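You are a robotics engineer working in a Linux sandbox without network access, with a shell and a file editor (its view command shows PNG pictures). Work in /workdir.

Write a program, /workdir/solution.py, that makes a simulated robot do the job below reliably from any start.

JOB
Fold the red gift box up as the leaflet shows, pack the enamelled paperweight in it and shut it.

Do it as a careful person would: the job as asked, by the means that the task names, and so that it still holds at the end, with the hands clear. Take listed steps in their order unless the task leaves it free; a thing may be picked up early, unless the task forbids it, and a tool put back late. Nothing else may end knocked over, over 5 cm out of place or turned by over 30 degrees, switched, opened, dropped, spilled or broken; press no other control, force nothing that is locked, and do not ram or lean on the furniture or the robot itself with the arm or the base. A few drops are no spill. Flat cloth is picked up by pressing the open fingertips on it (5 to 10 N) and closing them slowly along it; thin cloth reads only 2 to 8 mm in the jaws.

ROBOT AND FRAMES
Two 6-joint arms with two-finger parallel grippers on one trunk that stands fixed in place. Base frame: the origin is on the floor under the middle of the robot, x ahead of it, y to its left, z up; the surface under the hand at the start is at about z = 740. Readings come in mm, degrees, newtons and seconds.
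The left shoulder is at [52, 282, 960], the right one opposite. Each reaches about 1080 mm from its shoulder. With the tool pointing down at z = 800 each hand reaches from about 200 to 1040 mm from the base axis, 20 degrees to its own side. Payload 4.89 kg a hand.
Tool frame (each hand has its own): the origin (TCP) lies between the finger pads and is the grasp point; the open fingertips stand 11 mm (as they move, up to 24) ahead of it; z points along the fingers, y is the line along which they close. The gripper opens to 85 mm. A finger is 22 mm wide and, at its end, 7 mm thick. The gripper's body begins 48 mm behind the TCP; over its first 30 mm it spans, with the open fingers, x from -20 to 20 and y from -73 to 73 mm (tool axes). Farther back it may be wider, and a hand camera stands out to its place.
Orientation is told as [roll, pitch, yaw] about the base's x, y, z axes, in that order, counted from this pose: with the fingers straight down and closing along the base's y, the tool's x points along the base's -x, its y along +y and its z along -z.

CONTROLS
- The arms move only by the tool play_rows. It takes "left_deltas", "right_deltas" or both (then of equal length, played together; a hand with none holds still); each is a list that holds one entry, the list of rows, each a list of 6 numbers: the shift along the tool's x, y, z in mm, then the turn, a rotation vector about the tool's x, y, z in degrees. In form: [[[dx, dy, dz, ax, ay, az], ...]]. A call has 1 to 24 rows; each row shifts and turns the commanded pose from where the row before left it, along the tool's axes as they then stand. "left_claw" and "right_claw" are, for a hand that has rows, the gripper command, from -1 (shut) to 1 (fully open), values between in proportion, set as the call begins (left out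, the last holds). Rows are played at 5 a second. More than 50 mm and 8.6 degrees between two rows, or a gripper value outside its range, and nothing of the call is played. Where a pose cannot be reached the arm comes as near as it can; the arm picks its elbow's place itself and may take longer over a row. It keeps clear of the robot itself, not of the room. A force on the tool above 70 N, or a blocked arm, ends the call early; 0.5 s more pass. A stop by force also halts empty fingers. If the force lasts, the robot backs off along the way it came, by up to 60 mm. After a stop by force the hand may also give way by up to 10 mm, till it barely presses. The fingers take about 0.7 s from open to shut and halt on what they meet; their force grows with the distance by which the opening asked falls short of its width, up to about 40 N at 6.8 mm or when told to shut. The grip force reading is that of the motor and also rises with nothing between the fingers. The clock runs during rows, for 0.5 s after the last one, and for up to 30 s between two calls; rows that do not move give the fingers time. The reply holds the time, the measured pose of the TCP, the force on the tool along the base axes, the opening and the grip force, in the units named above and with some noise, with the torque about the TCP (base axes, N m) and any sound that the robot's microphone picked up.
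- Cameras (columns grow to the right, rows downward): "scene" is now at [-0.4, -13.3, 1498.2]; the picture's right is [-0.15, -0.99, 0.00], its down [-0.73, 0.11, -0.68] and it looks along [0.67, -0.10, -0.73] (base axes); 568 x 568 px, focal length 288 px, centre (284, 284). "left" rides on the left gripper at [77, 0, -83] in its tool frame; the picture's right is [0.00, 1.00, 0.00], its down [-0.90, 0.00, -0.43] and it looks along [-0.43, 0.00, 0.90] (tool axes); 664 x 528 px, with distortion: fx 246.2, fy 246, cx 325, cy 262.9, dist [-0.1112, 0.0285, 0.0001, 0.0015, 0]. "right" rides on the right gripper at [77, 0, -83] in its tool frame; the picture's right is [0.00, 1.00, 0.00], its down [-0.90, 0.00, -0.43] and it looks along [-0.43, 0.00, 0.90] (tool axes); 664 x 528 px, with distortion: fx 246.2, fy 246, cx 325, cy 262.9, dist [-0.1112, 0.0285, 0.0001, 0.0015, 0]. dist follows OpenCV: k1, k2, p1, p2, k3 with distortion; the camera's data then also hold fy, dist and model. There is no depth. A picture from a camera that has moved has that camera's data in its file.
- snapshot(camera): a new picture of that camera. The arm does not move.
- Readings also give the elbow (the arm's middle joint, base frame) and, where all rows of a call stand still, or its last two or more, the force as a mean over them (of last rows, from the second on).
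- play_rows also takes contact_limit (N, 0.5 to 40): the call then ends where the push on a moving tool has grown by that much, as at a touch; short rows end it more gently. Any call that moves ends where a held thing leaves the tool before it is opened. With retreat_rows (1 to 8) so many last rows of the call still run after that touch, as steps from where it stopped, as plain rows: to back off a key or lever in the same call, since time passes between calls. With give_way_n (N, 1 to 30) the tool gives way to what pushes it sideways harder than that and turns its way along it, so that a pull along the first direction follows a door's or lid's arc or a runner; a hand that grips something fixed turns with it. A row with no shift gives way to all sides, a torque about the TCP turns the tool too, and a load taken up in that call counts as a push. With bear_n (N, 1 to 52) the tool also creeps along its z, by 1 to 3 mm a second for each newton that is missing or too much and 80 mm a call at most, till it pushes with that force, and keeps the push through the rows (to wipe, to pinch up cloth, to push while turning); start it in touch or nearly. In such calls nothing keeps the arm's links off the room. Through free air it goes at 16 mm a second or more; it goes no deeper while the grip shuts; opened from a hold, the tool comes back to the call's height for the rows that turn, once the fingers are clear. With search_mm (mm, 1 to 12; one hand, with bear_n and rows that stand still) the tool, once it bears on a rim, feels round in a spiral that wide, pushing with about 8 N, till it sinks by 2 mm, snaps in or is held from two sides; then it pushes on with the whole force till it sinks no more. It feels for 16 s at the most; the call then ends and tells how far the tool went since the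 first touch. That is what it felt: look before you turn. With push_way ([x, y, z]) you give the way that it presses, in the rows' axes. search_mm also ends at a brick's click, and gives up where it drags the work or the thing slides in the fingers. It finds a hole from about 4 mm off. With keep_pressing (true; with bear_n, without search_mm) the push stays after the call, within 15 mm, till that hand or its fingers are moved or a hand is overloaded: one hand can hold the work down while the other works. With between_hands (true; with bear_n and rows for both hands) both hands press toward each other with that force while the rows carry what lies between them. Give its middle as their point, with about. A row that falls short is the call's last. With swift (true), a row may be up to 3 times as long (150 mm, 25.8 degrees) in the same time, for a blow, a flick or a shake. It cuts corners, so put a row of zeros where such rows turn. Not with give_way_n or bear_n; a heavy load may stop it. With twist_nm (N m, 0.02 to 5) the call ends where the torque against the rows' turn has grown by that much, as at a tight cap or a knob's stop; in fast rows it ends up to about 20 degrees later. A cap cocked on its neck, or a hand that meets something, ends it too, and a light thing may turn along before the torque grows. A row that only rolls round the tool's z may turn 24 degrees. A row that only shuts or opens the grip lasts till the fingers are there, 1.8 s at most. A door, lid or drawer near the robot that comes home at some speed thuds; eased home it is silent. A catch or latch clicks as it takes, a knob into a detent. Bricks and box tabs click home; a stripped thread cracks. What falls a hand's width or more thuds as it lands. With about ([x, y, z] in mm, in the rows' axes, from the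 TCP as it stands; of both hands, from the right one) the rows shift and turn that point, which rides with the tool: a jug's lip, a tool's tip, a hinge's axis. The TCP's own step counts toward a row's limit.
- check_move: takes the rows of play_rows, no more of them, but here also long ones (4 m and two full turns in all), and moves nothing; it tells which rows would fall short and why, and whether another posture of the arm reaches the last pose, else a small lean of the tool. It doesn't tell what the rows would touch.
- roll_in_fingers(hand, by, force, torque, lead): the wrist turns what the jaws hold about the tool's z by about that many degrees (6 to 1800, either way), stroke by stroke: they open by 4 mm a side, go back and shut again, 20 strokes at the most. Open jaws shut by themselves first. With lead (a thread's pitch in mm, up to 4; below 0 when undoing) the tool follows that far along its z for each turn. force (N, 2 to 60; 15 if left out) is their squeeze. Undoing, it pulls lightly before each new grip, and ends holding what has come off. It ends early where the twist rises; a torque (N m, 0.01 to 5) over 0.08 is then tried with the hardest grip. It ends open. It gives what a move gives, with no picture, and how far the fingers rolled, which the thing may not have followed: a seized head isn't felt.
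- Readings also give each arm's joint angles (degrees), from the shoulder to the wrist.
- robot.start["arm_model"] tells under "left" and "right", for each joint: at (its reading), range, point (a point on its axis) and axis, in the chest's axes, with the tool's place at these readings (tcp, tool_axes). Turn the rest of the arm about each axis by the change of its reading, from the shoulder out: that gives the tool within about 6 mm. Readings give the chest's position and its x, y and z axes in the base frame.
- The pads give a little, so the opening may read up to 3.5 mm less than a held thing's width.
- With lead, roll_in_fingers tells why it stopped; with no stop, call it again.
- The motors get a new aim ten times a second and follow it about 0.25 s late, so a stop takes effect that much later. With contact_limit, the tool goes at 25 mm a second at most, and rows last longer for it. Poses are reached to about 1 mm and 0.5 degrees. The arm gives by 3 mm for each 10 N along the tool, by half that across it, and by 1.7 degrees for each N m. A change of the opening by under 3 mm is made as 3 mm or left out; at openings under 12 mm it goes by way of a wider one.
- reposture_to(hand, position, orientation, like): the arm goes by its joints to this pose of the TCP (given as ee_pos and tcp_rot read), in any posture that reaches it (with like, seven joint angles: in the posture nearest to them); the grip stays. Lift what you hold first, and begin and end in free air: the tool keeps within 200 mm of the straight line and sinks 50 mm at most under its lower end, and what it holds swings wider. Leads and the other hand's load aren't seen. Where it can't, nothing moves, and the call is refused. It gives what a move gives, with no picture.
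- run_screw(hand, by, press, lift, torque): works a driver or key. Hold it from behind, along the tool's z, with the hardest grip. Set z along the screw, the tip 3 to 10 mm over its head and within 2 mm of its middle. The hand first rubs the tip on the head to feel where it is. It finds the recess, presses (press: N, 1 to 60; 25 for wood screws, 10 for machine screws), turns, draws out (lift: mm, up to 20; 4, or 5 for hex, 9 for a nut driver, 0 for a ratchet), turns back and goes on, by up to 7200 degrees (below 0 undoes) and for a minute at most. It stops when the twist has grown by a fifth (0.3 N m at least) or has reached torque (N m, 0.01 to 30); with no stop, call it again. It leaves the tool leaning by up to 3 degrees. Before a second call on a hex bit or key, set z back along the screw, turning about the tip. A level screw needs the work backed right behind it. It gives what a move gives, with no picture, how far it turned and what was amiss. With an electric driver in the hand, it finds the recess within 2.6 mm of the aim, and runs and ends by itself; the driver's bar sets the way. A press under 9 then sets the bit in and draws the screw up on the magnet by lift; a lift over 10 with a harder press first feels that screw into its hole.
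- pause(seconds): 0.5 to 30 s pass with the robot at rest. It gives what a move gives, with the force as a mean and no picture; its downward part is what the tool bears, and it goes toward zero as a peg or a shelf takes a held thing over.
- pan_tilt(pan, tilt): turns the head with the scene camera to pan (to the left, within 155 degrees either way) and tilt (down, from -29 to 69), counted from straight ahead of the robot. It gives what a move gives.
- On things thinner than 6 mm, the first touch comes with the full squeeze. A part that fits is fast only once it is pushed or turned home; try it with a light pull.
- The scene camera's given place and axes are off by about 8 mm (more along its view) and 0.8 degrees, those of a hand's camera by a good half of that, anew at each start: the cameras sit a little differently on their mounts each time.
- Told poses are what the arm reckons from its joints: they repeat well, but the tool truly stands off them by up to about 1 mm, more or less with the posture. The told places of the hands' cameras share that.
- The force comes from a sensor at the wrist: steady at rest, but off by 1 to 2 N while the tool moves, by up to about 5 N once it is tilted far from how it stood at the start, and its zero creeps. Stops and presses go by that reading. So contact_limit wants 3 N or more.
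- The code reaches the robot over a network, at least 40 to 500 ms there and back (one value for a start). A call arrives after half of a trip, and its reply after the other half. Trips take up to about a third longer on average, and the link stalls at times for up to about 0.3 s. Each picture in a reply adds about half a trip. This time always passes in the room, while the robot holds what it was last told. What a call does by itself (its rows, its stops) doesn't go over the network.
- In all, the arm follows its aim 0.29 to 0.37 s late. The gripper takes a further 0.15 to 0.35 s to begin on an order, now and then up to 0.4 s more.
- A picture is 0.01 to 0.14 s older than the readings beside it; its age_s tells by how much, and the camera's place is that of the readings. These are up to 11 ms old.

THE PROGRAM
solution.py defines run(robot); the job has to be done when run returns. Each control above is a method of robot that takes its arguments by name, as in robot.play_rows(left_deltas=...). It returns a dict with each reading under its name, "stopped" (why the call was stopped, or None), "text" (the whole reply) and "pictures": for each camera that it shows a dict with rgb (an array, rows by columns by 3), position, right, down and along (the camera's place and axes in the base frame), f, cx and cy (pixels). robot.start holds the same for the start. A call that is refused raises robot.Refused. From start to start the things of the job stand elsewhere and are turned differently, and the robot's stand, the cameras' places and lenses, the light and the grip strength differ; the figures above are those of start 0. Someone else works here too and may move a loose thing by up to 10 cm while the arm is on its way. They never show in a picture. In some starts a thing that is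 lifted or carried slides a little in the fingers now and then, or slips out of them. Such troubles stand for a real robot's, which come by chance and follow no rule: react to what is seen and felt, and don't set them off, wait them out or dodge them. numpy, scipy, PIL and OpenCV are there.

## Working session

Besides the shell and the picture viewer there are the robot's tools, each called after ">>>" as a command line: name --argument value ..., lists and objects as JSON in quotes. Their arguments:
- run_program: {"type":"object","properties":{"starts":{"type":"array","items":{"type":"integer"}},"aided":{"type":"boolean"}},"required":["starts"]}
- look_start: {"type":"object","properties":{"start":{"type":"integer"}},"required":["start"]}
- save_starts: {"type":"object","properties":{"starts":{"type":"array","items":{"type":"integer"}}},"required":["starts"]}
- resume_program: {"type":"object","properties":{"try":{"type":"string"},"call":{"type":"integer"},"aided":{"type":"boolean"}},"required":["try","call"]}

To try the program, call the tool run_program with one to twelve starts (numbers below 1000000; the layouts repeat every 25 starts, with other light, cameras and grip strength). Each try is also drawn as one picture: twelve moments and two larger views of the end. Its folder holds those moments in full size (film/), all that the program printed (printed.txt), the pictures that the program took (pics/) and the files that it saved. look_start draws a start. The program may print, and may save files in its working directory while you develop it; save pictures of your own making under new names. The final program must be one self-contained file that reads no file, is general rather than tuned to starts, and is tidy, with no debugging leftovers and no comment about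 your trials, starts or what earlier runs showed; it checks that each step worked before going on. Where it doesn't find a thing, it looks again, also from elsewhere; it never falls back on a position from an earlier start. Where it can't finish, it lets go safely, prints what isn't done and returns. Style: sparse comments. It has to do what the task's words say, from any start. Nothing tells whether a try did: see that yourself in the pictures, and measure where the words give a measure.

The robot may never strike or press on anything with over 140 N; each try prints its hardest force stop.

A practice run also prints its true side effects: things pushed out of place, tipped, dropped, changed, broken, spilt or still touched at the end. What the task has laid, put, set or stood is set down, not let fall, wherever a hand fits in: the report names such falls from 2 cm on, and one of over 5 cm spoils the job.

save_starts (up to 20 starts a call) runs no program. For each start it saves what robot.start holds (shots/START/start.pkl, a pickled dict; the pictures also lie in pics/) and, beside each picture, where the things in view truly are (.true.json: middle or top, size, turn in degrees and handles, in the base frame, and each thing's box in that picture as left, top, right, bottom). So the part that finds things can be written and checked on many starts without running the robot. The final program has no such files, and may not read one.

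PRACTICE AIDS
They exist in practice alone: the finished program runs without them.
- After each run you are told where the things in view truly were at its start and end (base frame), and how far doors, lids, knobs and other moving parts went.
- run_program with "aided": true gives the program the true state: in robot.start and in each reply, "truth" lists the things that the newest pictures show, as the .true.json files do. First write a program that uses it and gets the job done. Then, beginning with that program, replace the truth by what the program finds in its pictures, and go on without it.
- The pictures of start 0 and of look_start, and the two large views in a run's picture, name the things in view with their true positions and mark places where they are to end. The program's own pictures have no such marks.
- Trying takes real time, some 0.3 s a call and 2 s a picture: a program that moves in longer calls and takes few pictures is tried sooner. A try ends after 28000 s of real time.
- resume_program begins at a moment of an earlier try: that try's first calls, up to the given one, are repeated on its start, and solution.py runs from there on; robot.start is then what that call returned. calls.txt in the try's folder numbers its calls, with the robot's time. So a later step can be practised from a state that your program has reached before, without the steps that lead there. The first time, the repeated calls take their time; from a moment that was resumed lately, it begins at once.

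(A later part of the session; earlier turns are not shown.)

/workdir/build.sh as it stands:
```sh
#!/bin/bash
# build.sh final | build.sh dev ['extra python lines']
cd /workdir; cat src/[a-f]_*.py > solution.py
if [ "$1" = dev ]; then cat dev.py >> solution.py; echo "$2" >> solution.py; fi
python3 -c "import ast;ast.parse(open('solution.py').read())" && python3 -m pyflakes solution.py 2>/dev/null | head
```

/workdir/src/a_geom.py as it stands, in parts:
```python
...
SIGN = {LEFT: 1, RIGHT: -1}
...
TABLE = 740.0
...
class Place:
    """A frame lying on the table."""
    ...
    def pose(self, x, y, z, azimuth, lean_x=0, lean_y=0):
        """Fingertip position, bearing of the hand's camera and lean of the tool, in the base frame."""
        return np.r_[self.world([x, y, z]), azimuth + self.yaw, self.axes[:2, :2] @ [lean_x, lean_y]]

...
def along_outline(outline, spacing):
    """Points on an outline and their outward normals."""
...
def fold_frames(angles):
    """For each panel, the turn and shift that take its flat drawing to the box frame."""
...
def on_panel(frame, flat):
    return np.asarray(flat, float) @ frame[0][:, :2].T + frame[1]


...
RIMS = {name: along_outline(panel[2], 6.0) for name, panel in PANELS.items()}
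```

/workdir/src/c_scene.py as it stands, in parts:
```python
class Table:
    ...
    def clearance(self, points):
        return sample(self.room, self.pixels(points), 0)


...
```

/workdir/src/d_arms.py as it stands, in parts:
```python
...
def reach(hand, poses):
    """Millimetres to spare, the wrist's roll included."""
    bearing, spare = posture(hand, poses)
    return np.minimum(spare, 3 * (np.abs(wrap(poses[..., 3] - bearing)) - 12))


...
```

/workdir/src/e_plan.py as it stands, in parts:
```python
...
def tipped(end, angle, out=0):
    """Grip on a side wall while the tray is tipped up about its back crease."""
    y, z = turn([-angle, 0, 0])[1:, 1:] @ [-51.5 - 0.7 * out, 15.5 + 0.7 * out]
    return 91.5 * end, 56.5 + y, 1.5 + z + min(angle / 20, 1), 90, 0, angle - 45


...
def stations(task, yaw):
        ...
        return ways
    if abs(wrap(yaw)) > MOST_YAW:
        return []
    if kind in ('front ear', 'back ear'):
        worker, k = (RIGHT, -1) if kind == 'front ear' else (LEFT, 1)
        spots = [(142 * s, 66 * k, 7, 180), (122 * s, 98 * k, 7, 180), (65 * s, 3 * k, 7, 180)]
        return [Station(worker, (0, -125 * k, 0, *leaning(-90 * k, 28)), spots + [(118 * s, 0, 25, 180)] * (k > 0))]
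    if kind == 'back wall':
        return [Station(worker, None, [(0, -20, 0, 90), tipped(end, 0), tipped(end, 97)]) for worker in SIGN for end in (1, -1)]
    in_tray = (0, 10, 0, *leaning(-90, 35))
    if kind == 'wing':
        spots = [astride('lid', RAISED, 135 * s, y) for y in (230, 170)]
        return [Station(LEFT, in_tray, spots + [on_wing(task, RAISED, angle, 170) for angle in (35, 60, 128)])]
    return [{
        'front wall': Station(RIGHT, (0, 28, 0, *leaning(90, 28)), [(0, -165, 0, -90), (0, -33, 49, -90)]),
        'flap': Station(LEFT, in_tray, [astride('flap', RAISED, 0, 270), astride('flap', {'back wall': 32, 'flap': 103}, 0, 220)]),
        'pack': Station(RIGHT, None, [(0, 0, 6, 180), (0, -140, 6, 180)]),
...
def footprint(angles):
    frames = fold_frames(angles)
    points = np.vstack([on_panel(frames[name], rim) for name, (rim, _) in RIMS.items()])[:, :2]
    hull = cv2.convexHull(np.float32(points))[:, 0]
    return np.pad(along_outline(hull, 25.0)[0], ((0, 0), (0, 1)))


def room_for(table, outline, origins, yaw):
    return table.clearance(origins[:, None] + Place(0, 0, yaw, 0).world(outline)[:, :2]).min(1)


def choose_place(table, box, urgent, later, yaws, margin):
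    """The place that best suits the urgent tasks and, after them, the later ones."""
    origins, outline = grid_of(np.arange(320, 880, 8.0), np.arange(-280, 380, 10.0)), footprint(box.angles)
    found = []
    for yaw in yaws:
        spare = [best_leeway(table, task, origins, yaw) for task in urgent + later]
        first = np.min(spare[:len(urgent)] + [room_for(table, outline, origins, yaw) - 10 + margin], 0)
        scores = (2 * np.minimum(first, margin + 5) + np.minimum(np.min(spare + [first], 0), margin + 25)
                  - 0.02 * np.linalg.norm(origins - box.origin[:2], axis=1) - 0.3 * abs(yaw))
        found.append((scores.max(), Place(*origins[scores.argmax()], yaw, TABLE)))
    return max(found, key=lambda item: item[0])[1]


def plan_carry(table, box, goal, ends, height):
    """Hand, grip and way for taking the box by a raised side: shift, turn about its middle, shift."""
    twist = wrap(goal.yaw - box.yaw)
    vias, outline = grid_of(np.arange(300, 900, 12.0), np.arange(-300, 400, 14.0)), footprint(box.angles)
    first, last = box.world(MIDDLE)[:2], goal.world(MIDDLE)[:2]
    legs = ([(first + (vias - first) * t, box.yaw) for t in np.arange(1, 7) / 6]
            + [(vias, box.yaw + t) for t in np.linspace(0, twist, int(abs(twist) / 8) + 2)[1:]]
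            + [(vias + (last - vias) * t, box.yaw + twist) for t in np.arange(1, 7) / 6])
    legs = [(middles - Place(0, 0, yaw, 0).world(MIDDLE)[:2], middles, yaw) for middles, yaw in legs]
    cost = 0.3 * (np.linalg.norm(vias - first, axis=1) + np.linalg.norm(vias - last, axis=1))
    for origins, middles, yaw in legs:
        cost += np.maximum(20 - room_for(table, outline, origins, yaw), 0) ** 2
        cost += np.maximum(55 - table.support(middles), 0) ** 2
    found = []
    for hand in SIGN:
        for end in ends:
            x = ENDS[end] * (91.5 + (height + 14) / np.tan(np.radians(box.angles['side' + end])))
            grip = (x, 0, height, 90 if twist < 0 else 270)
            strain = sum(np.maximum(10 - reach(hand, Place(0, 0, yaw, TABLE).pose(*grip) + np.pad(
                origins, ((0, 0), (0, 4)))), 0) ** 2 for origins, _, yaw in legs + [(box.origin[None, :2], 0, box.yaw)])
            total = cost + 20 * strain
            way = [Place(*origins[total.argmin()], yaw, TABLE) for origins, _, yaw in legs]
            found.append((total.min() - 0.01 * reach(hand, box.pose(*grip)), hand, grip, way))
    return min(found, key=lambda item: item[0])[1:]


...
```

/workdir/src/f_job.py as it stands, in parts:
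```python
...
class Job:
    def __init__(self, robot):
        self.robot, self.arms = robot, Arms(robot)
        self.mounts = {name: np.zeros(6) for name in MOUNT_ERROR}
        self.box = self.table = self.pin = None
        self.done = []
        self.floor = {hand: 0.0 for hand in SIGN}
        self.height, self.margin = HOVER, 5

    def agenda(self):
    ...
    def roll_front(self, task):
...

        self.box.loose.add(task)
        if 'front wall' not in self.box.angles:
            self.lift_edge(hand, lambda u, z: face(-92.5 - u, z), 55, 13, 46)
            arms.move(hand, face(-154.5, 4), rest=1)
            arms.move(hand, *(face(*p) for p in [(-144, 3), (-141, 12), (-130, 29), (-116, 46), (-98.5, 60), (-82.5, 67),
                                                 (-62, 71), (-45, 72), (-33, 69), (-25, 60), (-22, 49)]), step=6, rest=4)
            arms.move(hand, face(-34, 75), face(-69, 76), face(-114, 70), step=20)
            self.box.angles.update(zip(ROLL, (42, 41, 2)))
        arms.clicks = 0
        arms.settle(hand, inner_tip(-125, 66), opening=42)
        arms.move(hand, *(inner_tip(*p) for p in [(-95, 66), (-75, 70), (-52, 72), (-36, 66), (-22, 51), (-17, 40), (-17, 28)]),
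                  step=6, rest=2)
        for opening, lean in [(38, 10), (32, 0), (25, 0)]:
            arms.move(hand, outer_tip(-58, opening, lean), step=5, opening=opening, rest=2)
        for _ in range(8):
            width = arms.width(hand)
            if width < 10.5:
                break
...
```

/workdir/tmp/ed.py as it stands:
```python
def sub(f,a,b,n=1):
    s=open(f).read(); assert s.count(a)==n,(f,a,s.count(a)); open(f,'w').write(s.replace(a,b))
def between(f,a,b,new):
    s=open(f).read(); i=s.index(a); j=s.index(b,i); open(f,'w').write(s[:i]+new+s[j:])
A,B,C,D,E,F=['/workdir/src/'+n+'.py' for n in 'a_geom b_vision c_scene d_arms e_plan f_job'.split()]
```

View /workdir/tmp/a.png

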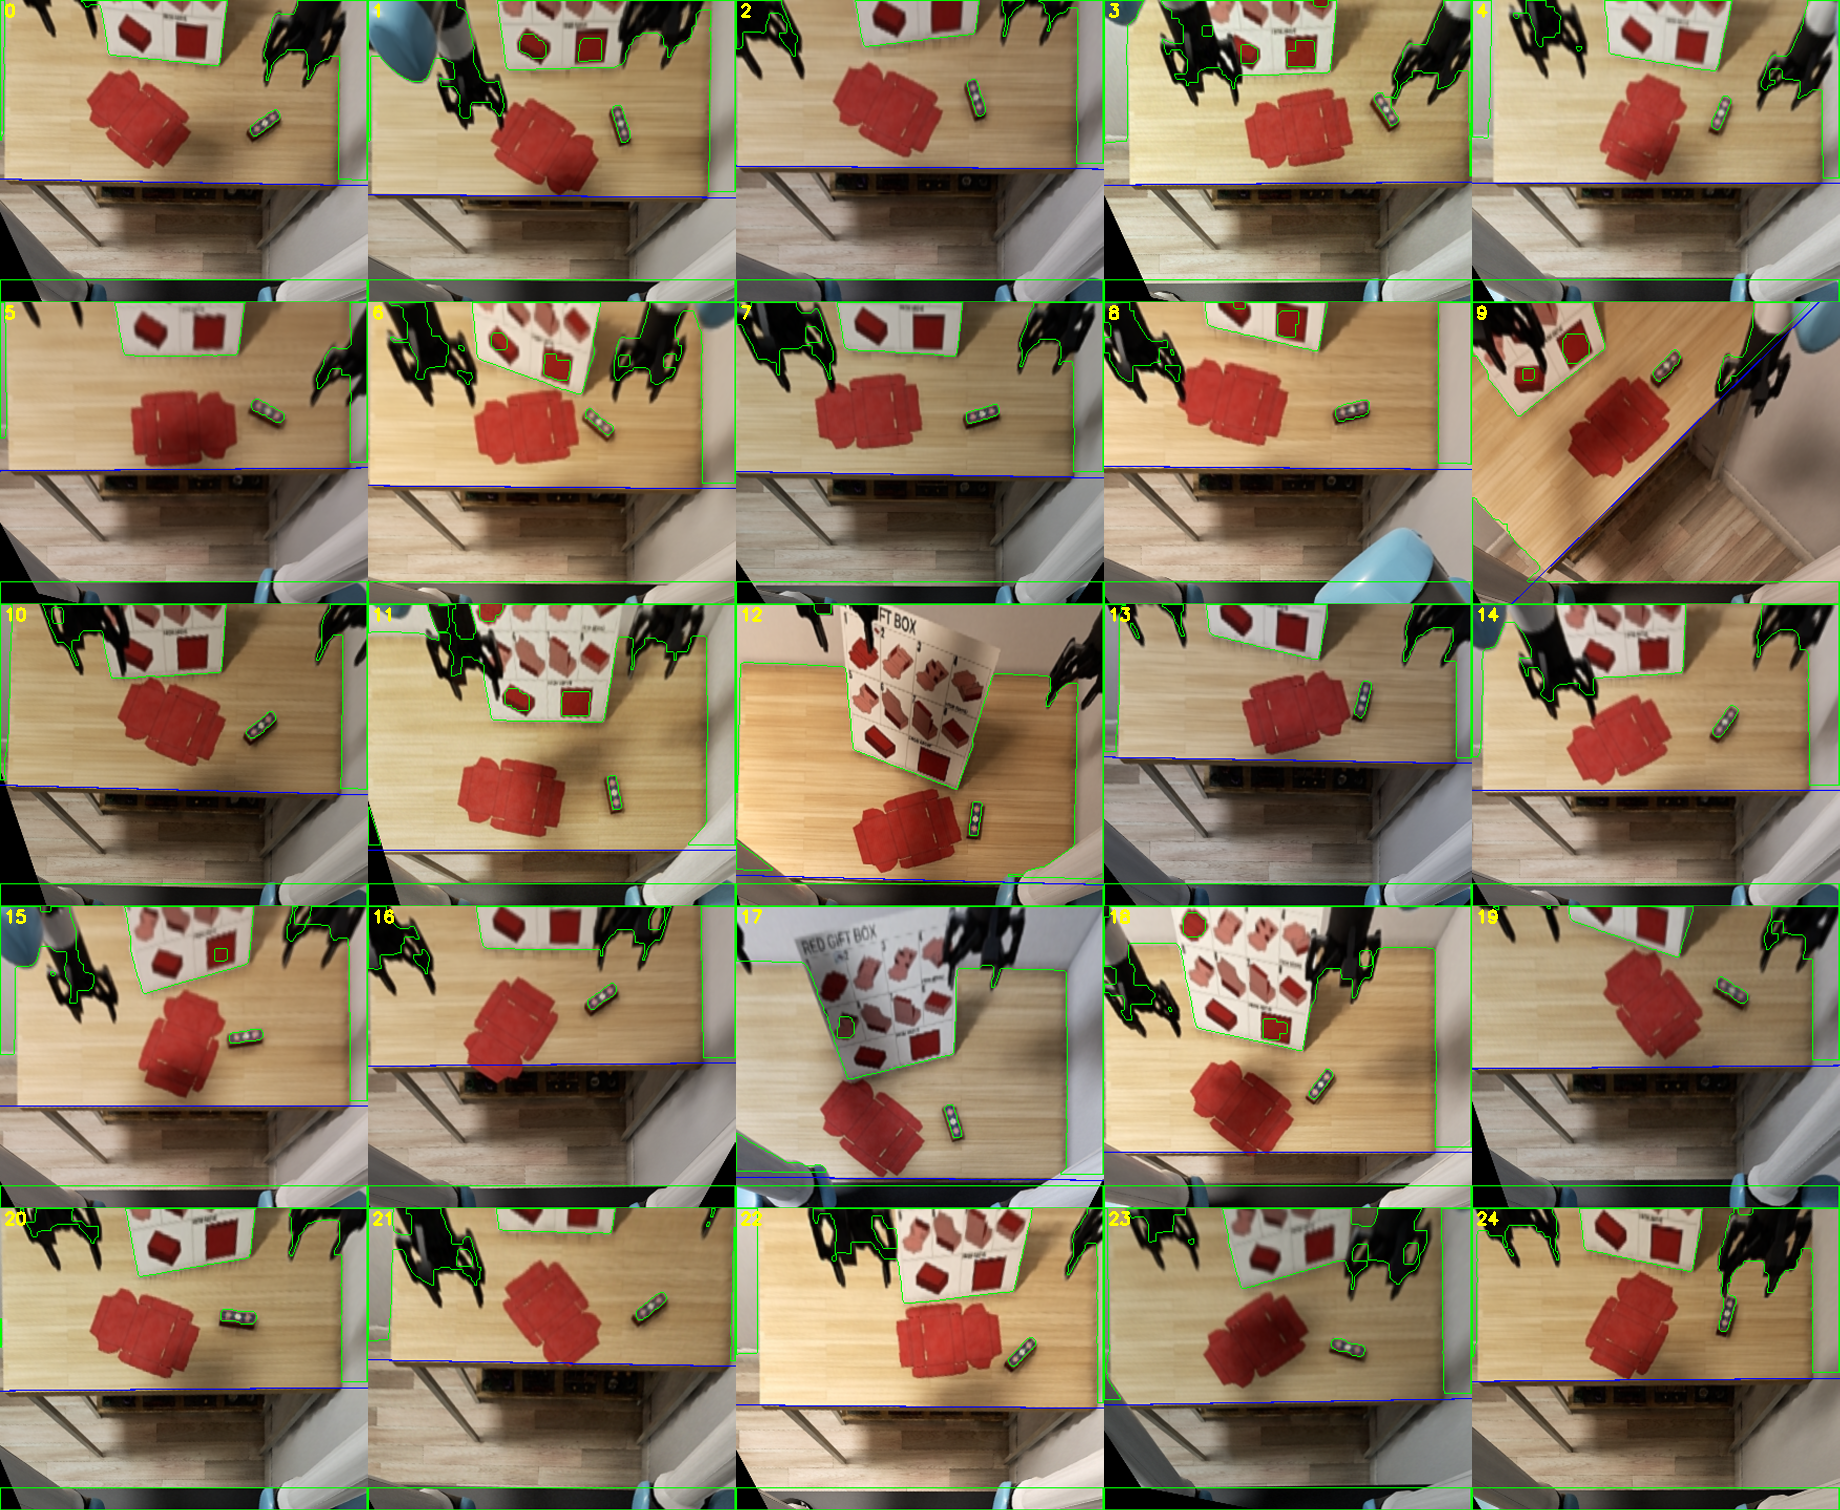

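```bash
cd /workdir && python3 - <<'E'
import sys; sys.path.insert(0,'tmp')
from ed import *
between(E,"def footprint(","def room_for(",'''def footprint(angles):
    """Points round and within the patch of table that the box covers."""
    frames = fold_frames(angles)
    points = np.vstack([on_panel(frames[name], rim) for name, (rim, _) in RIMS.items()])[:, :2]
    rim = along_outline(cv2.convexHull(np.float32(points))[:, 0], 25.0)[0]
    return np.pad(np.vstack([rim, 0.6 * rim[::2], 0.2 * rim[::4]]), ((0, 0), (0, 1)))


''')
E
python3 tmp/t14.py 17 12 18 11 9 21 13 19
```

```text
17: [381. 146.]-39 S[378.  92.] C[392.  70.]-20(r291) C[464. 300.]-5(r46)
12: [392.   3.]16 C[464.  30.]-10(r276)
18: [457. 141.]-37 C[528. 140.]0(r215)
11: [510. 108.]-10
9: [795. 111.]44 C[608. 230.]-5(r148) C[592. 240.]-5(r232) front ear+:10 C[616. 240.]5(r209)
21: [876.  19.]128 S[832.  10.] C[744.  50.]-10(r12) C[736.  50.]-10(r204) front ear+:6 front ear-:6 C[760.  90.]15(r125)
13: [827.   6.]-165 S[800.  20.] C[736.  50.]-10(r22) front ear+:6 C[752. 100.]5(r157)
19: [841. -13.]-53 C[720. 100.]-15(r103) side+:9 front ear+:10 back ear+:9 back ear-:9 wing+:6
```

```bash
cd /workdir && python3 - <<'E'
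import sys; sys.path.insert(0,'tmp')
from ed import *
sub(F,"HOVER, 5\n","HOVER, 2\n")
sub(E,"room_for(table, outline, origins, yaw) - 10 + margin]","room_for(table, outline, origins, yaw) - 7 + margin]")
sub(E,"2 * np.minimum(first, margin + 5) + np.minimum(np.min(spare + [first], 0), margin + 25)","2 * np.minimum(first, margin + 8) + np.minimum(np.min(spare + [first], 0), margin + 28)")
sub(E,"[(0, -20, 0, 90), tipped(end, 0), tipped(end, 97)]) for worker in SIGN for end in (1, -1)]","[(0, -20, 0, 90), (120 * end, 0, 0, 90), tipped(end, 0), tipped(end, 97)])\n                for worker in SIGN for end in (1, -1)]")
between(E,"            strain = sum(","            way = [",'''            total = cost.copy()
            for origins, _, yaw in legs + [(box.origin[None, :2], None, box.yaw)]:
                poses = Place(0, 0, yaw, TABLE).pose(*grip) + np.pad(origins, ((0, 0), (0, 4)))
                total += 20 * np.maximum(10 - reach(hand, poses), 0) ** 2 + np.maximum(50 - table.clearance(poses), 0) ** 2
''')
sub(F,'''            self.box.angles.update(zip(ROLL, (42, 41, 2)))
        arms.clicks = 0
''','''            self.box.angles.update(zip(ROLL, (42, 41, 2)))
            arms.clicks = 0
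''')
E
python3 tmp/t14.py 17 9 21 13 4 12; ./build.sh dev ""
```

```text
17: [381. 146.]-39 S[378.  92.] C[392.  70.]-20(r291) C[464. 300.]-5(r121)
9: [795. 111.]44 C[608. 230.]-5(r148) C[608. 230.]-10(r223) C[648. 210.]5(r202)
21: [876.  19.]128 S[832.   0.] C[744.  50.]-10(r12) C[736.  50.]-10(r204) front ear+:6 front ear-:6 C[760.  90.]15(r125)
13: [827.   6.]-165 S[800.  30.] C[736.  30.]-5(r23) C[736.  40.]-10(r215) front ear+:10 C[752. 100.]5(r154)
4: [729.  58.]-113 C[688.  30.]0(r28)
12: [392.   3.]16 C[472.  50.]-10(r180)
```

>>> run_program --starts '[9,17,10,13,14,15]' --aided true

```text
start 9: the program ran to its end; ended at 726 s after 327 calls; force stops 3, the hardest at 92 N; side effects: none; picture: runs/053_start9/film.png
truly, at the start (base frame, mm): red gift box middle [791.0, 108.0, 741.0], turned 44.0 degrees; enamelled paperweight middle [971.0, -43.0, 751.0], turned -44.0 degrees; red gift box inside top [790.0, 109.0, 743.0], turned 44.0 degrees; red gift box lid flap middle [640.0, 267.0, 741.0], turned to 0.0 degrees (shut 90.0, open 0.0); red gift box lid middle [687.0, 217.0, 741.0], turned to -0.0 degrees (shut 90.0, open 0.0); red gift box left lid wing middle [611.0, 148.0, 741.0], turned to 0.0 degrees (shut 90.0, open 0.0); red gift box right lid wing middle [759.0, 290.0, 741.0], turned to 0.0 degrees (shut 90.0, open 0.0); red gift box back wall middle [737.0, 164.0, 741.0], turned to -0.0 degrees (shut 90.0, open 0.0); red gift box left back ear middle [656.0, 86.0, 741.0], turned to 0.0 degrees (shut 90.0, open 0.0); red gift box left front ear middle [765.0, -28.0, 741.0], turned to -0.0 degrees (shut 90.0, open 0.0); red gift box left side middle [709.0, 30.0, 741.0], turned to 0.0 degrees (shut 90.0, open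 0.0); red gift box right back ear middle [819.0, 242.0, 741.0], turned to 0.0 degrees (shut 90.0, open 0.0); red gift box right side middle [873.0, 186.0, 741.0], turned to 0.0 degrees (shut 90.0, open 0.0)
truly, at the end (base frame, mm): red gift box middle [589.0, 253.0, 741.0], turned -7.0 degrees; enamelled paperweight middle [603.0, 110.0, 751.0], turned 175.0 degrees; red gift box inside top [589.0, 254.0, 743.0], turned -7.0 degrees; red gift box left lid wing middle [517.0, 382.0, 816.0], turned to 92.5 degrees (shut 90.0, open 0.0); red gift box lid flap middle [608.0, 417.0, 854.0], turned to 56.1 degrees (shut 90.0, open 0.0); red gift box lid middle [604.0, 380.0, 803.0], turned to 0.5 degrees (shut 90.0, open 0.0); red gift box left back ear middle [528.0, 313.0, 763.0], turned to 89.2 degrees (shut 90.0, open 0.0); red gift box left side middle [498.0, 263.0, 763.0], turned to 88.6 degrees (shut 90.0, open 0.0); red gift box back wall middle [597.0, 325.0, 756.0], turned to 40.3 degrees (shut 90.0, open 0.0); red gift box right lid wing middle [688.0, 362.0, 816.0], turned to 93.3 degrees (shut 90.0, open 0.0); red gift box wall top middle [583.0, 199.0, 785.0], turned to 81.3 degrees (shut 90.0, open 0.0); red gift box front wall middle [582.0, 196.0, 763.0], turned to 89.4 degrees (shut 90.0, open 0.0); red gift box right back ear middle [662.0, 298.0, 763.0], turned to 90.2 degrees (shut 90.0, open 0.0); red gift box right side middle [680.0, 242.0, 763.0], turned to 89.8 degrees (shut 90.0, open 0.0)
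truly, parts that move: red gift box lid flap turns from 90 (shut) to 0 (open) degrees: 0 at the start, -1.8 to 100.8 on the way, 56.1 at the end; red gift box lid turns from 90 (shut) to 0 (open) degrees: -0 at the start, -2.5 to 7.2 on the way, 0.5 at the end; red gift box left lid wing turns from 90 (shut) to 0 (open) degrees: 0 at the start, 0 to 158.2 on the way, 92.5 at the end; red gift box right lid wing turns from 90 (shut) to 0 (open) degrees: 0 at the start, 0 to 159.3 on the way, 93.3 at the end; red gift box back wall turns from 90 (shut) to 0 (open) degrees: -0 at the start, -0.1 to 90.7 on the way, 40.3 at the end; red gift box left back ear turns from 90 (shut) to 0 (open) degrees: 0 at the start, -27.9 to 155.1 on the way, 89.2 at the end; red gift box left front ear turns from 90 (shut) to 0 (open) degrees: -0 at the start, -27.9 to 157.6 on the way, 89.5 at the end; red gift box left side turns from 90 (shut) to 0 (open) degrees: 0 at the start, 0 to 146.5 on the way, 88.6 at the end
pack: right hand out of reach, approached as far as the arm can: row 1 | pack: left hand out of reach, approached as far as the arm can: row 3  | pack: stopped in row 5 (left hand): the force on the tool passed its l | pack: stopped in row 5 (left hand): the force on the tool passed its l | pack: stopped in row 5 (left hand): the force on the tool passed its l | Not done: pack, shut
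fw=89 wt=81 iw=98 bw=40 fl=56 s+=90 fe+=90 be+=90 w+=93 s-=89 fe-=90 be-=89 w-=92

start 17: the program ran to its end; ended at 507 s after 237 calls; force stops 0; side effects: none; picture: runs/053_start17/film.png
truly, at the start (base frame, mm): red gift box middle [361.0, 124.0, 741.0], turned -38.0 degrees; enamelled paperweight middle [399.0, -149.0, 751.0], turned 18.0 degrees; red gift box inside top [362.0, 125.0, 743.0], turned -38.0 degrees; red gift box lid flap middle [497.0, 296.0, 741.0], turned to 0.0 degrees (shut 90.0, open 0.0); box leaflet middle [703.0, 72.0, 873.0], turned -75.0 degrees; red gift box right front ear middle [399.0, -9.0, 741.0], turned to -0.0 degrees (shut 90.0, open 0.0); red gift box lid middle [455.0, 243.0, 741.0], turned to -0.0 degrees (shut 90.0, open 0.0); red gift box right side middle [449.0, 54.0, 741.0], turned to 0.0 degrees (shut 90.0, open 0.0); red gift box left lid wing middle [376.0, 308.0, 741.0], turned to 0.0 degrees (shut 90.0, open 0.0); red gift box right lid wing middle [536.0, 181.0, 741.0], turned to 0.0 degrees (shut 90.0, open 0.0); red gift box right back ear middle [497.0, 115.0, 741.0], turned to 0.0 degrees (shut 90.0, open 0.0); red gift box back wall middle [409.0, 185.0, 741.0], turned to -0.0 degrees (shut 90.0, open 0.0); red gift box left back ear middle [320.0, 255.0, 741.0], turned to 0.0 degrees (shut 90.0, open 0.0); red gift box front wall middle [312.0, 63.0, 741.0], turned to -0.0 degrees (shut 90.0, open 0.0); red gift box wall top middle [297.0, 43.0, 741.0], turned to -0.0 degrees (shut 90.0, open 0.0); red gift box inner wall middle [281.0, 24.0, 741.0], turned to -0.0 degrees (shut 90.0, open 0.0)
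truly, at the end (base frame, mm): red gift box middle [451.0, 284.0, 741.0], turned 0.0 degrees; enamelled paperweight middle [400.0, -151.0, 751.0], turned 16.0 degrees; red gift box inside top [451.0, 286.0, 743.0], turned 0.0 degrees; red gift box left side middle [359.0, 284.0, 763.0], turned to 90.2 degrees (shut 90.0, open 0.0); red gift box left front ear middle [387.0, 231.0, 763.0], turned to 89.5 degrees (shut 90.0, open 0.0); red gift box left back ear middle [384.0, 337.0, 763.0], turned to 90.3 degrees (shut 90.0, open 0.0); red gift box wall top middle [451.0, 231.0, 785.0], turned to 84.2 degrees (shut 90.0, open 0.0); red gift box lid flap middle [450.0, 462.0, 851.0], turned to 0.2 degrees (shut 90.0, open 0.0); red gift box left lid wing middle [348.0, 413.0, 807.0], turned to 0.4 degrees (shut 90.0, open 0.0); red gift box inner wall middle [451.0, 234.0, 764.0], turned to 94.8 degrees (shut 90.0, open 0.0); red gift box front wall middle [451.0, 227.0, 763.0], turned to 89.3 degrees (shut 90.0, open 0.0); red gift box lid middle [450.0, 411.0, 805.0], turned to -0.1 degrees (shut 90.0, open 0.0); red gift box back wall middle [451.0, 357.0, 756.0], turned to 42.1 degrees (shut 90.0, open 0.0); red gift box right back ear middle [518.0, 337.0, 763.0], turned to 91.3 degrees (shut 90.0, open 0.0); red gift box right lid wing middle [553.0, 413.0, 807.0], turned to 0.4 degrees (shut 90.0, open 0.0); red gift box right side middle [542.0, 284.0, 763.0], turned to 89.8 degrees (shut 90.0, open 0.0)
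truly, parts that move: red gift box lid flap turns from 90 (shut) to 0 (open) degrees: 0 at the start, 0 to 0.2 on the way, 0.2 at the end; red gift box right front ear turns from 90 (shut) to 0 (open) degrees: -0 at the start, -27.9 to 157.5 on the way, 89.5 at the end; red gift box lid turns from 90 (shut) to 0 (open) degrees: -0 at the start, -0.1 to 1.5 on the way, -0.1 at the end; red gift box right side turns from 90 (shut) to 0 (open) degrees: 0 at the start, 0 to 146.5 on the way, 89.8 at the end; red gift box left lid wing turns from 90 (shut) to 0 (open) degrees: 0 at the start, 0 to 0.5 on the way, 0.4 at the end; red gift box right lid wing turns from 90 (shut) to 0 (open) degrees: 0 at the start, 0 to 0.5 on the way, 0.4 at the end; red gift box right back ear turns from 90 (shut) to 0 (open) degrees: 0 at the start, -27.9 to 158.4 on the way, 91.3 at the end; red gift box back wall turns from 90 (shut) to 0 (open) degrees: -0 at the start, -0.1 to 90.8 on the way, 42.1 at the end
wing+: right hand out of reach, approached as far as the arm can: row  | wing+: right hand out of reach, approached as far as the arm can: row  | wing+: right hand out of reach, approached as far as the arm can: row  | wing+: right hand out of reach, approached as far as the arm can: row  | wing+: right hand out of reach, approached as far as the arm can: row  | Not done: wing+, wing-, flap, pack, shut | The hands could not be parked: right hand out of reach, approached as 
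fw=89 wt=84 iw=95 bw=42 s+=90 fe+=90 be+=91 s-=90 fe-=90 be-=90

start 10: the program ran to its end; ended at 805 s after 367 calls; force stops 0; side effects: none; picture: runs/053_start10/film.png
truly, at the start (base frame, mm): red gift box middle [796.0, 24.0, 741.0], turned -21.0 degrees; enamelled paperweight middle [780.0, -273.0, 751.0], turned 131.0 degrees; red gift box inside top [797.0, 25.0, 743.0], turned -21.0 degrees; red gift box left back ear middle [719.0, 137.0, 741.0], turned to 0.0 degrees (shut 90.0, open 0.0); red gift box left side middle [691.0, 65.0, 741.0], turned to 0.0 degrees (shut 90.0, open 0.0); red gift box left lid wing middle [757.0, 204.0, 741.0], turned to 0.0 degrees (shut 90.0, open 0.0); red gift box left front ear middle [662.0, -10.0, 741.0], turned to -0.0 degrees (shut 90.0, open 0.0); red gift box inner wall middle [750.0, -95.0, 741.0], turned to -0.0 degrees (shut 90.0, open 0.0); red gift box back wall middle [825.0, 96.0, 741.0], turned to -0.0 degrees (shut 90.0, open 0.0); red gift box wall top middle [759.0, -73.0, 741.0], turned to -0.0 degrees (shut 90.0, open 0.0); red gift box lid middle [851.0, 164.0, 741.0], turned to -0.0 degrees (shut 90.0, open 0.0); red gift box front wall middle [768.0, -49.0, 741.0], turned to -0.0 degrees (shut 90.0, open 0.0)
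truly, at the end (base frame, mm): red gift box middle [683.0, 29.0, 741.0], turned -1.0 degrees; enamelled paperweight middle [684.0, 28.0, 754.0], turned 179.0 degrees; red gift box inside top [683.0, 30.0, 743.0], turned -1.0 degrees; red gift box left back ear middle [617.0, 84.0, 763.0], turned to 89.3 degrees (shut 90.0, open 0.0)
truly, parts that move: red gift box left back ear turns from 90 (shut) to 0 (open) degrees: 0 at the start, -40 to 156.7 on the way, 89.3 at the end; red gift box left side turns from 90 (shut) to 0 (open) degrees: 0 at the start, 0 to 149.3 on the way, 89.9 at the end; red gift box left lid wing turns from 90 (shut) to 0 (open) degrees: 0 at the start, -0.3 to 165.1 on the way, 95.6 at the end; red gift box left front ear turns from 90 (shut) to 0 (open) degrees: -0 at the start, -40.1 to 154.9 on the way, 89.5 at the end; red gift box inner wall turns from 90 (shut) to 0 (open) degrees: -0 at the start, -1 to 108.5 on the way, 97.1 at the end; red gift box back wall turns from 90 (shut) to 0 (open) degrees: -0 at the start, -0.1 to 90.8 on the way, 87 at the end; red gift box wall top turns from 90 (shut) to 0 (open) degrees: -0 at the start, -0.5 to 98.4 on the way, 81.8 at the end; red gift box lid turns from 90 (shut) to 0 (open) degrees: -0 at the start, -2.8 to 92.1 on the way, 92.1 at the end
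pack: the paperweight is not seen where it should be
fw=89 wt=82 iw=97 bw=87 l=92 fl=87 s+=89 fe+=90 be+=89 w+=94 s-=90 fe-=90 be-=89 w-=96

start 13: the program ran to its end; ended at 770 s after 347 calls; force stops 0; side effects: none; picture: runs/053_start13/film.png
truly, at the start (base frame, mm): red gift box middle [820.0, 10.0, 741.0], turned -164.0 degrees; enamelled paperweight middle [863.0, -276.0, 751.0], turned -15.0 degrees; red gift box inside top [821.0, 8.0, 743.0], turned -164.0 degrees; red gift box right lid wing middle [763.0, -166.0, 741.0], turned to 0.0 degrees (shut 90.0, open 0.0); red gift box inner wall middle [786.0, 133.0, 741.0], turned to -0.0 degrees (shut 90.0, open 0.0); red gift box right back ear middle [733.0, -95.0, 741.0], turned to 0.0 degrees (shut 90.0, open 0.0); red gift box wall top middle [792.0, 109.0, 741.0], turned to -0.0 degrees (shut 90.0, open 0.0); red gift box right front ear middle [690.0, 57.0, 741.0], turned to -0.0 degrees (shut 90.0, open 0.0); red gift box lid flap middle [880.0, -202.0, 741.0], turned to 0.0 degrees (shut 90.0, open 0.0); red gift box front wall middle [799.0, 85.0, 741.0], turned to -0.0 degrees (shut 90.0, open 0.0); red gift box lid middle [861.0, -136.0, 741.0], turned to -0.0 degrees (shut 90.0, open 0.0); red gift box right side middle [711.0, -21.0, 741.0], turned to 0.0 degrees (shut 90.0, open 0.0); red gift box back wall middle [841.0, -65.0, 741.0], turned to -0.0 degrees (shut 90.0, open 0.0); red gift box left front ear middle [907.0, 118.0, 741.0], turned to -0.0 degrees (shut 90.0, open 0.0)
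truly, at the end (base frame, mm): red gift box middle [734.0, 21.0, 741.0], turned -7.0 degrees; enamelled paperweight middle [734.0, 23.0, 754.0], turned -6.0 degrees; red gift box inside top [734.0, 23.0, 743.0], turned -7.0 degrees
truly, parts that move: red gift box right lid wing turns from 90 (shut) to 0 (open) degrees: 0 at the start, -0.5 to 162.7 on the way, 93.9 at the end; red gift box inner wall turns from 90 (shut) to 0 (open) degrees: -0 at the start, -1 to 106.5 on the way, 96.5 at the end; red gift box right back ear turns from 90 (shut) to 0 (open) degrees: 0 at the start, -36.2 to 158 on the way, 89.5 at the end; red gift box wall top turns from 90 (shut) to 0 (open) degrees: -0 at the start, -0.6 to 98.2 on the way, 82.5 at the end; red gift box right front ear turns from 90 (shut) to 0 (open) degrees: -0 at the start, -36.2 to 157.2 on the way, 89.5 at the end; red gift box lid flap turns from 90 (shut) to 0 (open) degrees: 0 at the start, -3.8 to 104.6 on the way, 87 at the end; red gift box front wall turns from 90 (shut) to 0 (open) degrees: -0 at the start, -0.2 to 90.6 on the way, 89.3 at the end; red gift box lid turns from 90 (shut) to 0 (open) degrees: -0 at the start, -1.2 to 92.4 on the way, 92.4 at the end

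fw=89 wt=82 iw=96 bw=87 l=92 fl=87 s+=89 fe+=90 be+=90 w+=94 s-=90 fe-=90 be-=89 w-=94

start 14: the program ran to its end; ended at 884 s after 352 calls; force stops 0; side effects: none; picture: runs/053_start14/film.png
truly, at the start (base frame, mm): red gift box middle [763.0, 113.0, 741.0], turned 28.0 degrees; enamelled paperweight middle [794.0, -257.0, 751.0], turned -36.0 degrees; red gift box inside top [762.0, 115.0, 743.0], turned 28.0 degrees; red gift box left lid wing middle [600.0, 201.0, 741.0], turned to 0.0 degrees (shut 90.0, open 0.0); red gift box left back ear middle [627.0, 129.0, 741.0], turned to 0.0 degrees (shut 90.0, open 0.0); red gift box lid flap middle [659.0, 307.0, 741.0], turned to 0.0 degrees (shut 90.0, open 0.0); red gift box lid middle [692.0, 247.0, 741.0], turned to -0.0 degrees (shut 90.0, open 0.0); red gift box left side middle [663.0, 60.0, 741.0], turned to 0.0 degrees (shut 90.0, open 0.0); red gift box back wall middle [726.0, 182.0, 741.0], turned to -0.0 degrees (shut 90.0, open 0.0); red gift box left front ear middle [701.0, -11.0, 741.0], turned to -0.0 degrees (shut 90.0, open 0.0); red gift box right lid wing middle [781.0, 297.0, 741.0], turned to 0.0 degrees (shut 90.0, open 0.0); red gift box right back ear middle [826.0, 235.0, 741.0], turned to 0.0 degrees (shut 90.0, open 0.0); red gift box front wall middle [800.0, 44.0, 741.0], turned to -0.0 degrees (shut 90.0, open 0.0); red gift box inner wall middle [823.0, 1.0, 741.0], turned to -0.0 degrees (shut 90.0, open 0.0); red gift box wall top middle [812.0, 22.0, 741.0], turned to -0.0 degrees (shut 90.0, open 0.0)
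truly, at the end (base frame, mm): red gift box middle [673.0, 69.0, 741.0], turned -1.0 degrees; enamelled paperweight middle [671.0, 68.0, 754.0], turned 0.0 degrees; red gift box inside top [673.0, 70.0, 743.0], turned -1.0 degrees; red gift box left back ear middle [606.0, 123.0, 763.0], turned to 89.3 degrees (shut 90.0, open 0.0); red gift box left lid wing middle [586.0, 74.0, 769.0], turned to 91.3 degrees (shut 90.0, open 0.0); red gift box left side middle [581.0, 70.0, 763.0], turned to 89.6 degrees (shut 90.0, open 0.0)
truly, parts that move: red gift box left lid wing turns from 90 (shut) to 0 (open) degrees: 0 at the start, -0.4 to 159.9 on the way, 91.3 at the end; red gift box left back ear turns from 90 (shut) to 0 (open) degrees: 0 at the start, -29.9 to 156.3 on the way, 89.3 at the end; red gift box lid flap turns from 90 (shut) to 0 (open) degrees: 0 at the start, -3.9 to 110.5 on the way, 86.9 at the end; red gift box lid turns from 90 (shut) to 0 (open) degrees: -0 at the start, -1.4 to 92.5 on the way, 92.5 at the end; red gift box left side turns from 90 (shut) to 0 (open) degrees: 0 at the start, 0 to 147 on the way, 89.6 at the end; red gift box back wall turns from 90 (shut) to 0 (open) degrees: -0 at the start, -0.1 to 91.5 on the way, 87 at the end; red gift box left front ear turns from 90 (shut) to 0 (open) degrees: -0 at the start, -29.9 to 153.4 on the way, 89.5 at the end; red gift box right lid wing turns from 90 (shut) to 0 (open) degrees: 0 at the start, -0.1 to 160.3 on the way, 91.6 at the end

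fw=89 wt=82 iw=97 bw=87 l=92 fl=87 s+=89 fe+=90 be+=89 w+=92 s-=90 fe-=90 be-=89 w-=91

start 15: the program ran to its end; ended at 720 s after 351 calls; force stops 0; side effects: none; picture: runs/053_start15/film.png
truly, at the start (base frame, mm): red gift box middle [694.0, 14.0, 741.0], turned -112.0 degrees; enamelled paperweight middle [743.0, -236.0, 751.0], turned -82.0 degrees; red gift box inside top [696.0, 13.0, 743.0], turned -112.0 degrees; red gift box left front ear middle [661.0, 149.0, 741.0], turned to -0.0 degrees (shut 90.0, open 0.0); red gift box inner wall middle [576.0, 61.0, 741.0], turned to 0.0 degrees (shut 90.0, open 0.0); red gift box wall top middle [599.0, 52.0, 741.0], turned to -0.0 degrees (shut 90.0, open 0.0); red gift box left side middle [736.0, 119.0, 741.0], turned to 0.0 degrees (shut 90.0, open 0.0); red gift box front wall middle [622.0, 43.0, 741.0], turned to -0.0 degrees (shut 90.0, open 0.0); red gift box left back ear middle [808.0, 91.0, 741.0], turned to 0.0 degrees (shut 90.0, open 0.0); red gift box right back ear middle [725.0, -119.0, 741.0], turned to 0.0 degrees (shut 90.0, open 0.0); red gift box right side middle [653.0, -91.0, 741.0], turned to 0.0 degrees (shut 90.0, open 0.0); red gift box right lid wing middle [800.0, -138.0, 741.0], turned to 0.0 degrees (shut 90.0, open 0.0); red gift box right front ear middle [578.0, -61.0, 741.0], turned to -0.0 degrees (shut 90.0, open 0.0); red gift box back wall middle [767.0, -15.0, 741.0], turned to -0.0 degrees (shut 90.0, open 0.0); red gift box left lid wing middle [875.0, 53.0, 741.0], turned to 0.0 degrees (shut 90.0, open 0.0); red gift box lid middle [835.0, -41.0, 741.0], turned to -0.0 degrees (shut 90.0, open 0.0)
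truly, at the end (base frame, mm): red gift box middle [702.0, 8.0, 741.0], turned 0.0 degrees; enamelled paperweight middle [702.0, 8.0, 754.0], turned 0.0 degrees; red gift box inside top [702.0, 10.0, 743.0], turned 0.0 degrees
truly, parts that move: red gift box left front ear turns from 90 (shut) to 0 (open) degrees: -0 at the start, -37.1 to 153.9 on the way, 89.5 at the end; red gift box inner wall turns from 90 (shut) to 0 (open) degrees: 0 at the start, 0 to 109.2 on the way, 97.1 at the end; red gift box wall top turns from 90 (shut) to 0 (open) degrees: -0 at the start, -0.5 to 98.4 on the way, 81.9 at the end; red gift box left side turns from 90 (shut) to 0 (open) degrees: 0 at the start, 0 to 148.6 on the way, 89.8 at the end; red gift box front wall turns from 90 (shut) to 0 (open) degrees: -0 at the start, -0 to 90.7 on the way, 89.4 at the end; red gift box left back ear turns from 90 (shut) to 0 (open) degrees: 0 at the start, -37 to 157.3 on the way, 89.3 at the end; red gift box right back ear turns from 90 (shut) to 0 (open) degrees: 0 at the start, -28 to 159 on the way, 89.3 at the end; red gift box right side turns from 90 (shut) to 0 (open) degrees: 0 at the start, 0 to 146.6 on the way, 89 at the end

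fw=89 wt=82 iw=97 bw=87 l=93 fl=87 s+=89 fe+=90 be+=89 w+=90 s-=90 fe-=90 be-=89 w-=92
```

```bash
cd /workdir; sed -n '/^\* flap/,$p' runs/053_start9/log.txt | cut -c1-230 | sed 's/| true.*//' | head -90; echo; sed -n '/^\* front wall/,$p' runs/053_start17/log.txt | cut -c1-230 | sed 's/| true.*//' | head -40
```

```text
* flap [636.4-665] box[592. 255.]-6 est bw=38 l=3 fl=57 
     l287:100/0.76 d0 err[-0.6  2.7]-0.3 bw-2 l+3 ; l298:52/1.00 d2 err[1.3 1.3]-0.0 bw+1 l+2
      @299 r [ -3.8  10.4 152.9] F[-0.2  0.7 -0.3] w0 
      @300 l [-173.5   96.7  290.7] F[-0.3 -0.4 -0.4] w85 
      @301 r [ -91.9 -639.1  288.5] F[-0.4  0.8  0. ] w0 
   weight scene [971. -40.] (array([0.5, 2.5]), 1)
      @304 l [ 409.8 -250.5  131.9] F[-0.8  0.5 -0.1] w75 
   weight left [970. -42.] (array([-0.9,  1.1]), 0)
      @306 l [ 407.9 -252.5   59.6] F[-0.8 -0.3  0.2] w75 
   weight left [971. -41.] (array([-0.2,  1.8]), 0)
      @308 l [ 409.9 -252.7   50.7] F[-0.9  0.1 -0.1] w75 
   weight left [970. -42.] (array([-0.9,  1.1]), 0)
      @310 l [ 407.8 -252.6   45.4] F[-0.4 -0.   0.1] w64 
      @311 l [ 407.8 -252.6   45.5] F[-0.7 -0.1  0.2] w64 
      @312 l [ 407.4 -252.7    9.7] F[-0.5  0.   0.4] w64 
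      @313 l [ 407.4 -252.8    9.6] F[-1.3 -0.1  1.5] w42 
      @315 l [  30.3 -140.2   21.5] F[-0.  -0.8 -2.7] w42 pw[605. 112. 764.]
      @316 l [  30.3 -140.6   20.2] F[-0.2 -0.4 -2.4] w42 
      @317 l [  30.3 -140.6   20.3] F[-0.4 -0.6 -0.9] w60 pw[603. 110. 751.]
      @318 l [  30.6 -140.6  110.3] F[-0.5 -0.5 -1.2] w60 
      @319 r [ -18.4 -151.8  200. ] F[-0.6  0.5 -0.2] w75 
* pack [665.3-711] box[592. 255.]-6 est  
pack: right hand out of reach, approached as far as the arm can: row 12 (row 12: the arm would meet the other arm; short by 28.0 mm and 3.0 degrees)
      @320 l [  56.9 -140.6  152.6] F[-0.8 -0.9 -1.3] w60 
      @321 l [  56.4 -140.8  179.6] F[-0.6 -0.5 -1.3] w60 
      @322 l [  25.1 -107.6  216. ] F[ 0.2 -1.  -0.6] w60 
pack: left hand out of reach, approached as far as the arm can: row 3 (row 3: the arm would meet the other arm; short by 16.0 mm and 3.0 degrees)
   STOP stopped in row 5 (left hand): the force on the tool passed its limit at 92 N (the readings are from after the 
      @323 l [ -6.2 -71.1 248.5] F[ 3.9 -1.7 -3.9] w60 
pack: stopped in row 5 (left hand): the force on the tool passed its limit at 92 N (the readings are from after the stop) (hand on the other arm); the commanded pose is now the measured one
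   STOP stopped in row 5 (left hand): the force on the tool passed its limit at 92 N (the readings are from after the 
      @324 l [-25.  -48.3 268.8] F[ 4.3 -2.  -3.4] w65 
pack: stopped in row 5 (left hand): the force on the tool passed its limit at 92 N (the readings are from after the stop) (hand on the other arm); the commanded pose is now the measured one
   STOP stopped in row 5 (left hand): the force on the tool passed its limit at 84 N (the readings are from after the 
      @325 l [-46.3 -26.6 287.4] F[ 2.9 -1.1 -2.2] w68 
pack: stopped in row 5 (left hand): the force on the tool passed its limit at 84 N (the readings are from after the stop) (hand on the other arm); the commanded pose is now the measured one
Not done: pack, shut
      @326 l [-169.9   99.   284.1] F[-0.8 -0.4  0.3] w71 
      @327 r [-101.4 -590.2  381.3] F[-0.3  1.6 -0.5] w75 

* front wall [347.2-430] box[378.  41.]-20 est fw=90 
     l169:139/0.97 d1 err[-0.1 -0. ]0.2 ; r176:98/1.00 d2 err[ 0.6 -1.2]-0.0 ; r207:67/0.78 d3 err[0.6 1.1]0.3
      @208 l [ -3.1  26.1 115.9] F[ 1.2  2.7 -0.6] w0 
      @209 r [ 187.5 -369.9  288.8] F[-1.  -0.1  0.2] w0 
      @210 l [ -3.2  26.6 130. ] F[ 1.   2.2 -0.7] w0 
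      @211 l [ -0.8 -19.7 129.8] F[-0.5  0.6  0.2] w0 
      @213 l [ 91.  -36.9  58.9] F[-1.5 -1.6  1.4] w30 
      @214 l [92.3  4.3 16.4] F[-1.6 -1.1  1.2] w30 
      @215 l [92.3  4.3 16.4] F[-1.6 -1.3  1.2] w3 
      @216 l [91.8 78.8 55.5] F[-0.5  2.4  7.7] w3 bw=91
      @218 l [91.6  5.1 19.5] F[-2.   0.5  5.9] w3 bw=44
      @219 l [91.6  5.  19.7] F[-1.6 -1.2  1.4] w30 bw=42
      @220 l [ 91.8 -43.7  67.4] F[-1.3 -0.7  1.3] w30 
      @221 l [ 91.5 -43.5 181.4] F[-1.3 -1.3  0.9] w30 
      @222 l [-29.9 235.  179.8] F[ 0.  -0.1  0.1] w85 
* back wall [429.6-473] box[378.  41.]-20 est bw=42 
     l212:123/0.99 d2 err[ 0.1 -1.1]0.0 ; l223:72/1.00 d3 err[ 1.5 -1.4]-0.4 bw+3 l+0
   carry [378.  41.]-20 -> [472. 340.]0       @224 l [-73.3 325.5 200.1] F[-0.   0.3 -0.1] w85 
      @225 r [-90.6   0.  177.7] F[-1.2 -0.2  0.1] w30 
      @227 r [-91.9   0.9  60.5] F[-1.3 -0.3  0.2] w30 
      @228 r [-92.    0.8  14.8] F[-0.8 -0.2  0.6] w30 
      @229 r [-92.    0.8  14.8] F[-0.9  0.   0.3] w3 
      @231 r [-100.4  221.1   14.9] F[-1.3 -1.9  2.9] w3 
      @232 r [-91.5   0.   14.9] F[-1.3 -0.1 -0.1] w30 
got [451. 283.]0
* wing+ [473.0-501] box[451. 283.]0 est s+=90 
     r226:111/0.87 d1 err[ 1.1 -1.9]0.1 bw-2 l+2
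wing+: right hand out of reach, approached as far as the arm can: row 6 (row 6: the arm would meet the other arm; short by 13.0 mm and 0.0 degrees)
      @233 r [-92.5  -3.2 123.7] F[ -0.8  -3.6 -15.9] w30 
wing+: right hand out of reach, approached as far as the arm can: row 5 (row 5: the arm would meet the other arm; short by 21.0 mm and 0.0 degrees)
      @234 r [-92.5  -3.2 123.6] F[ -0.9  -3.6 -15.5] w30 
wing+: right hand out of reach, approached as far as the arm can: row 1 (row 1: the arm would meet the other arm; short by 28.0 mm and 0.0 degrees)
      @235 r [-92.4  -3.2 123.6] F[ -0.8  -3.4 -15.6] w30 
wing+: right hand out of reach, approached as far as the arm can: row 1 (row 1: the arm would meet the other arm; short by 28.0 mm and 0.0 degrees)
      @236 r [-92.4  -3.2 123.6] F[ -0.8  -3.5 -15.7] w30 
wing+: right hand out of reach, approached as far as the arm can: row 1 (row 1: the arm would meet the other arm; short by 28.0 mm and 0.0 degrees)
Not done: wing+, wing-, flap, pack, shut
      @237 r [-92.5  -3.2 123.6] F[ -0.7  -3.6 -15.6] w30 
The hands could not be parked: right hand out of reach, approached as far as the arm can: row 1 (row 1: the arm would meet the other arm; short by 28.0 mm and 0.0 degrees)
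```

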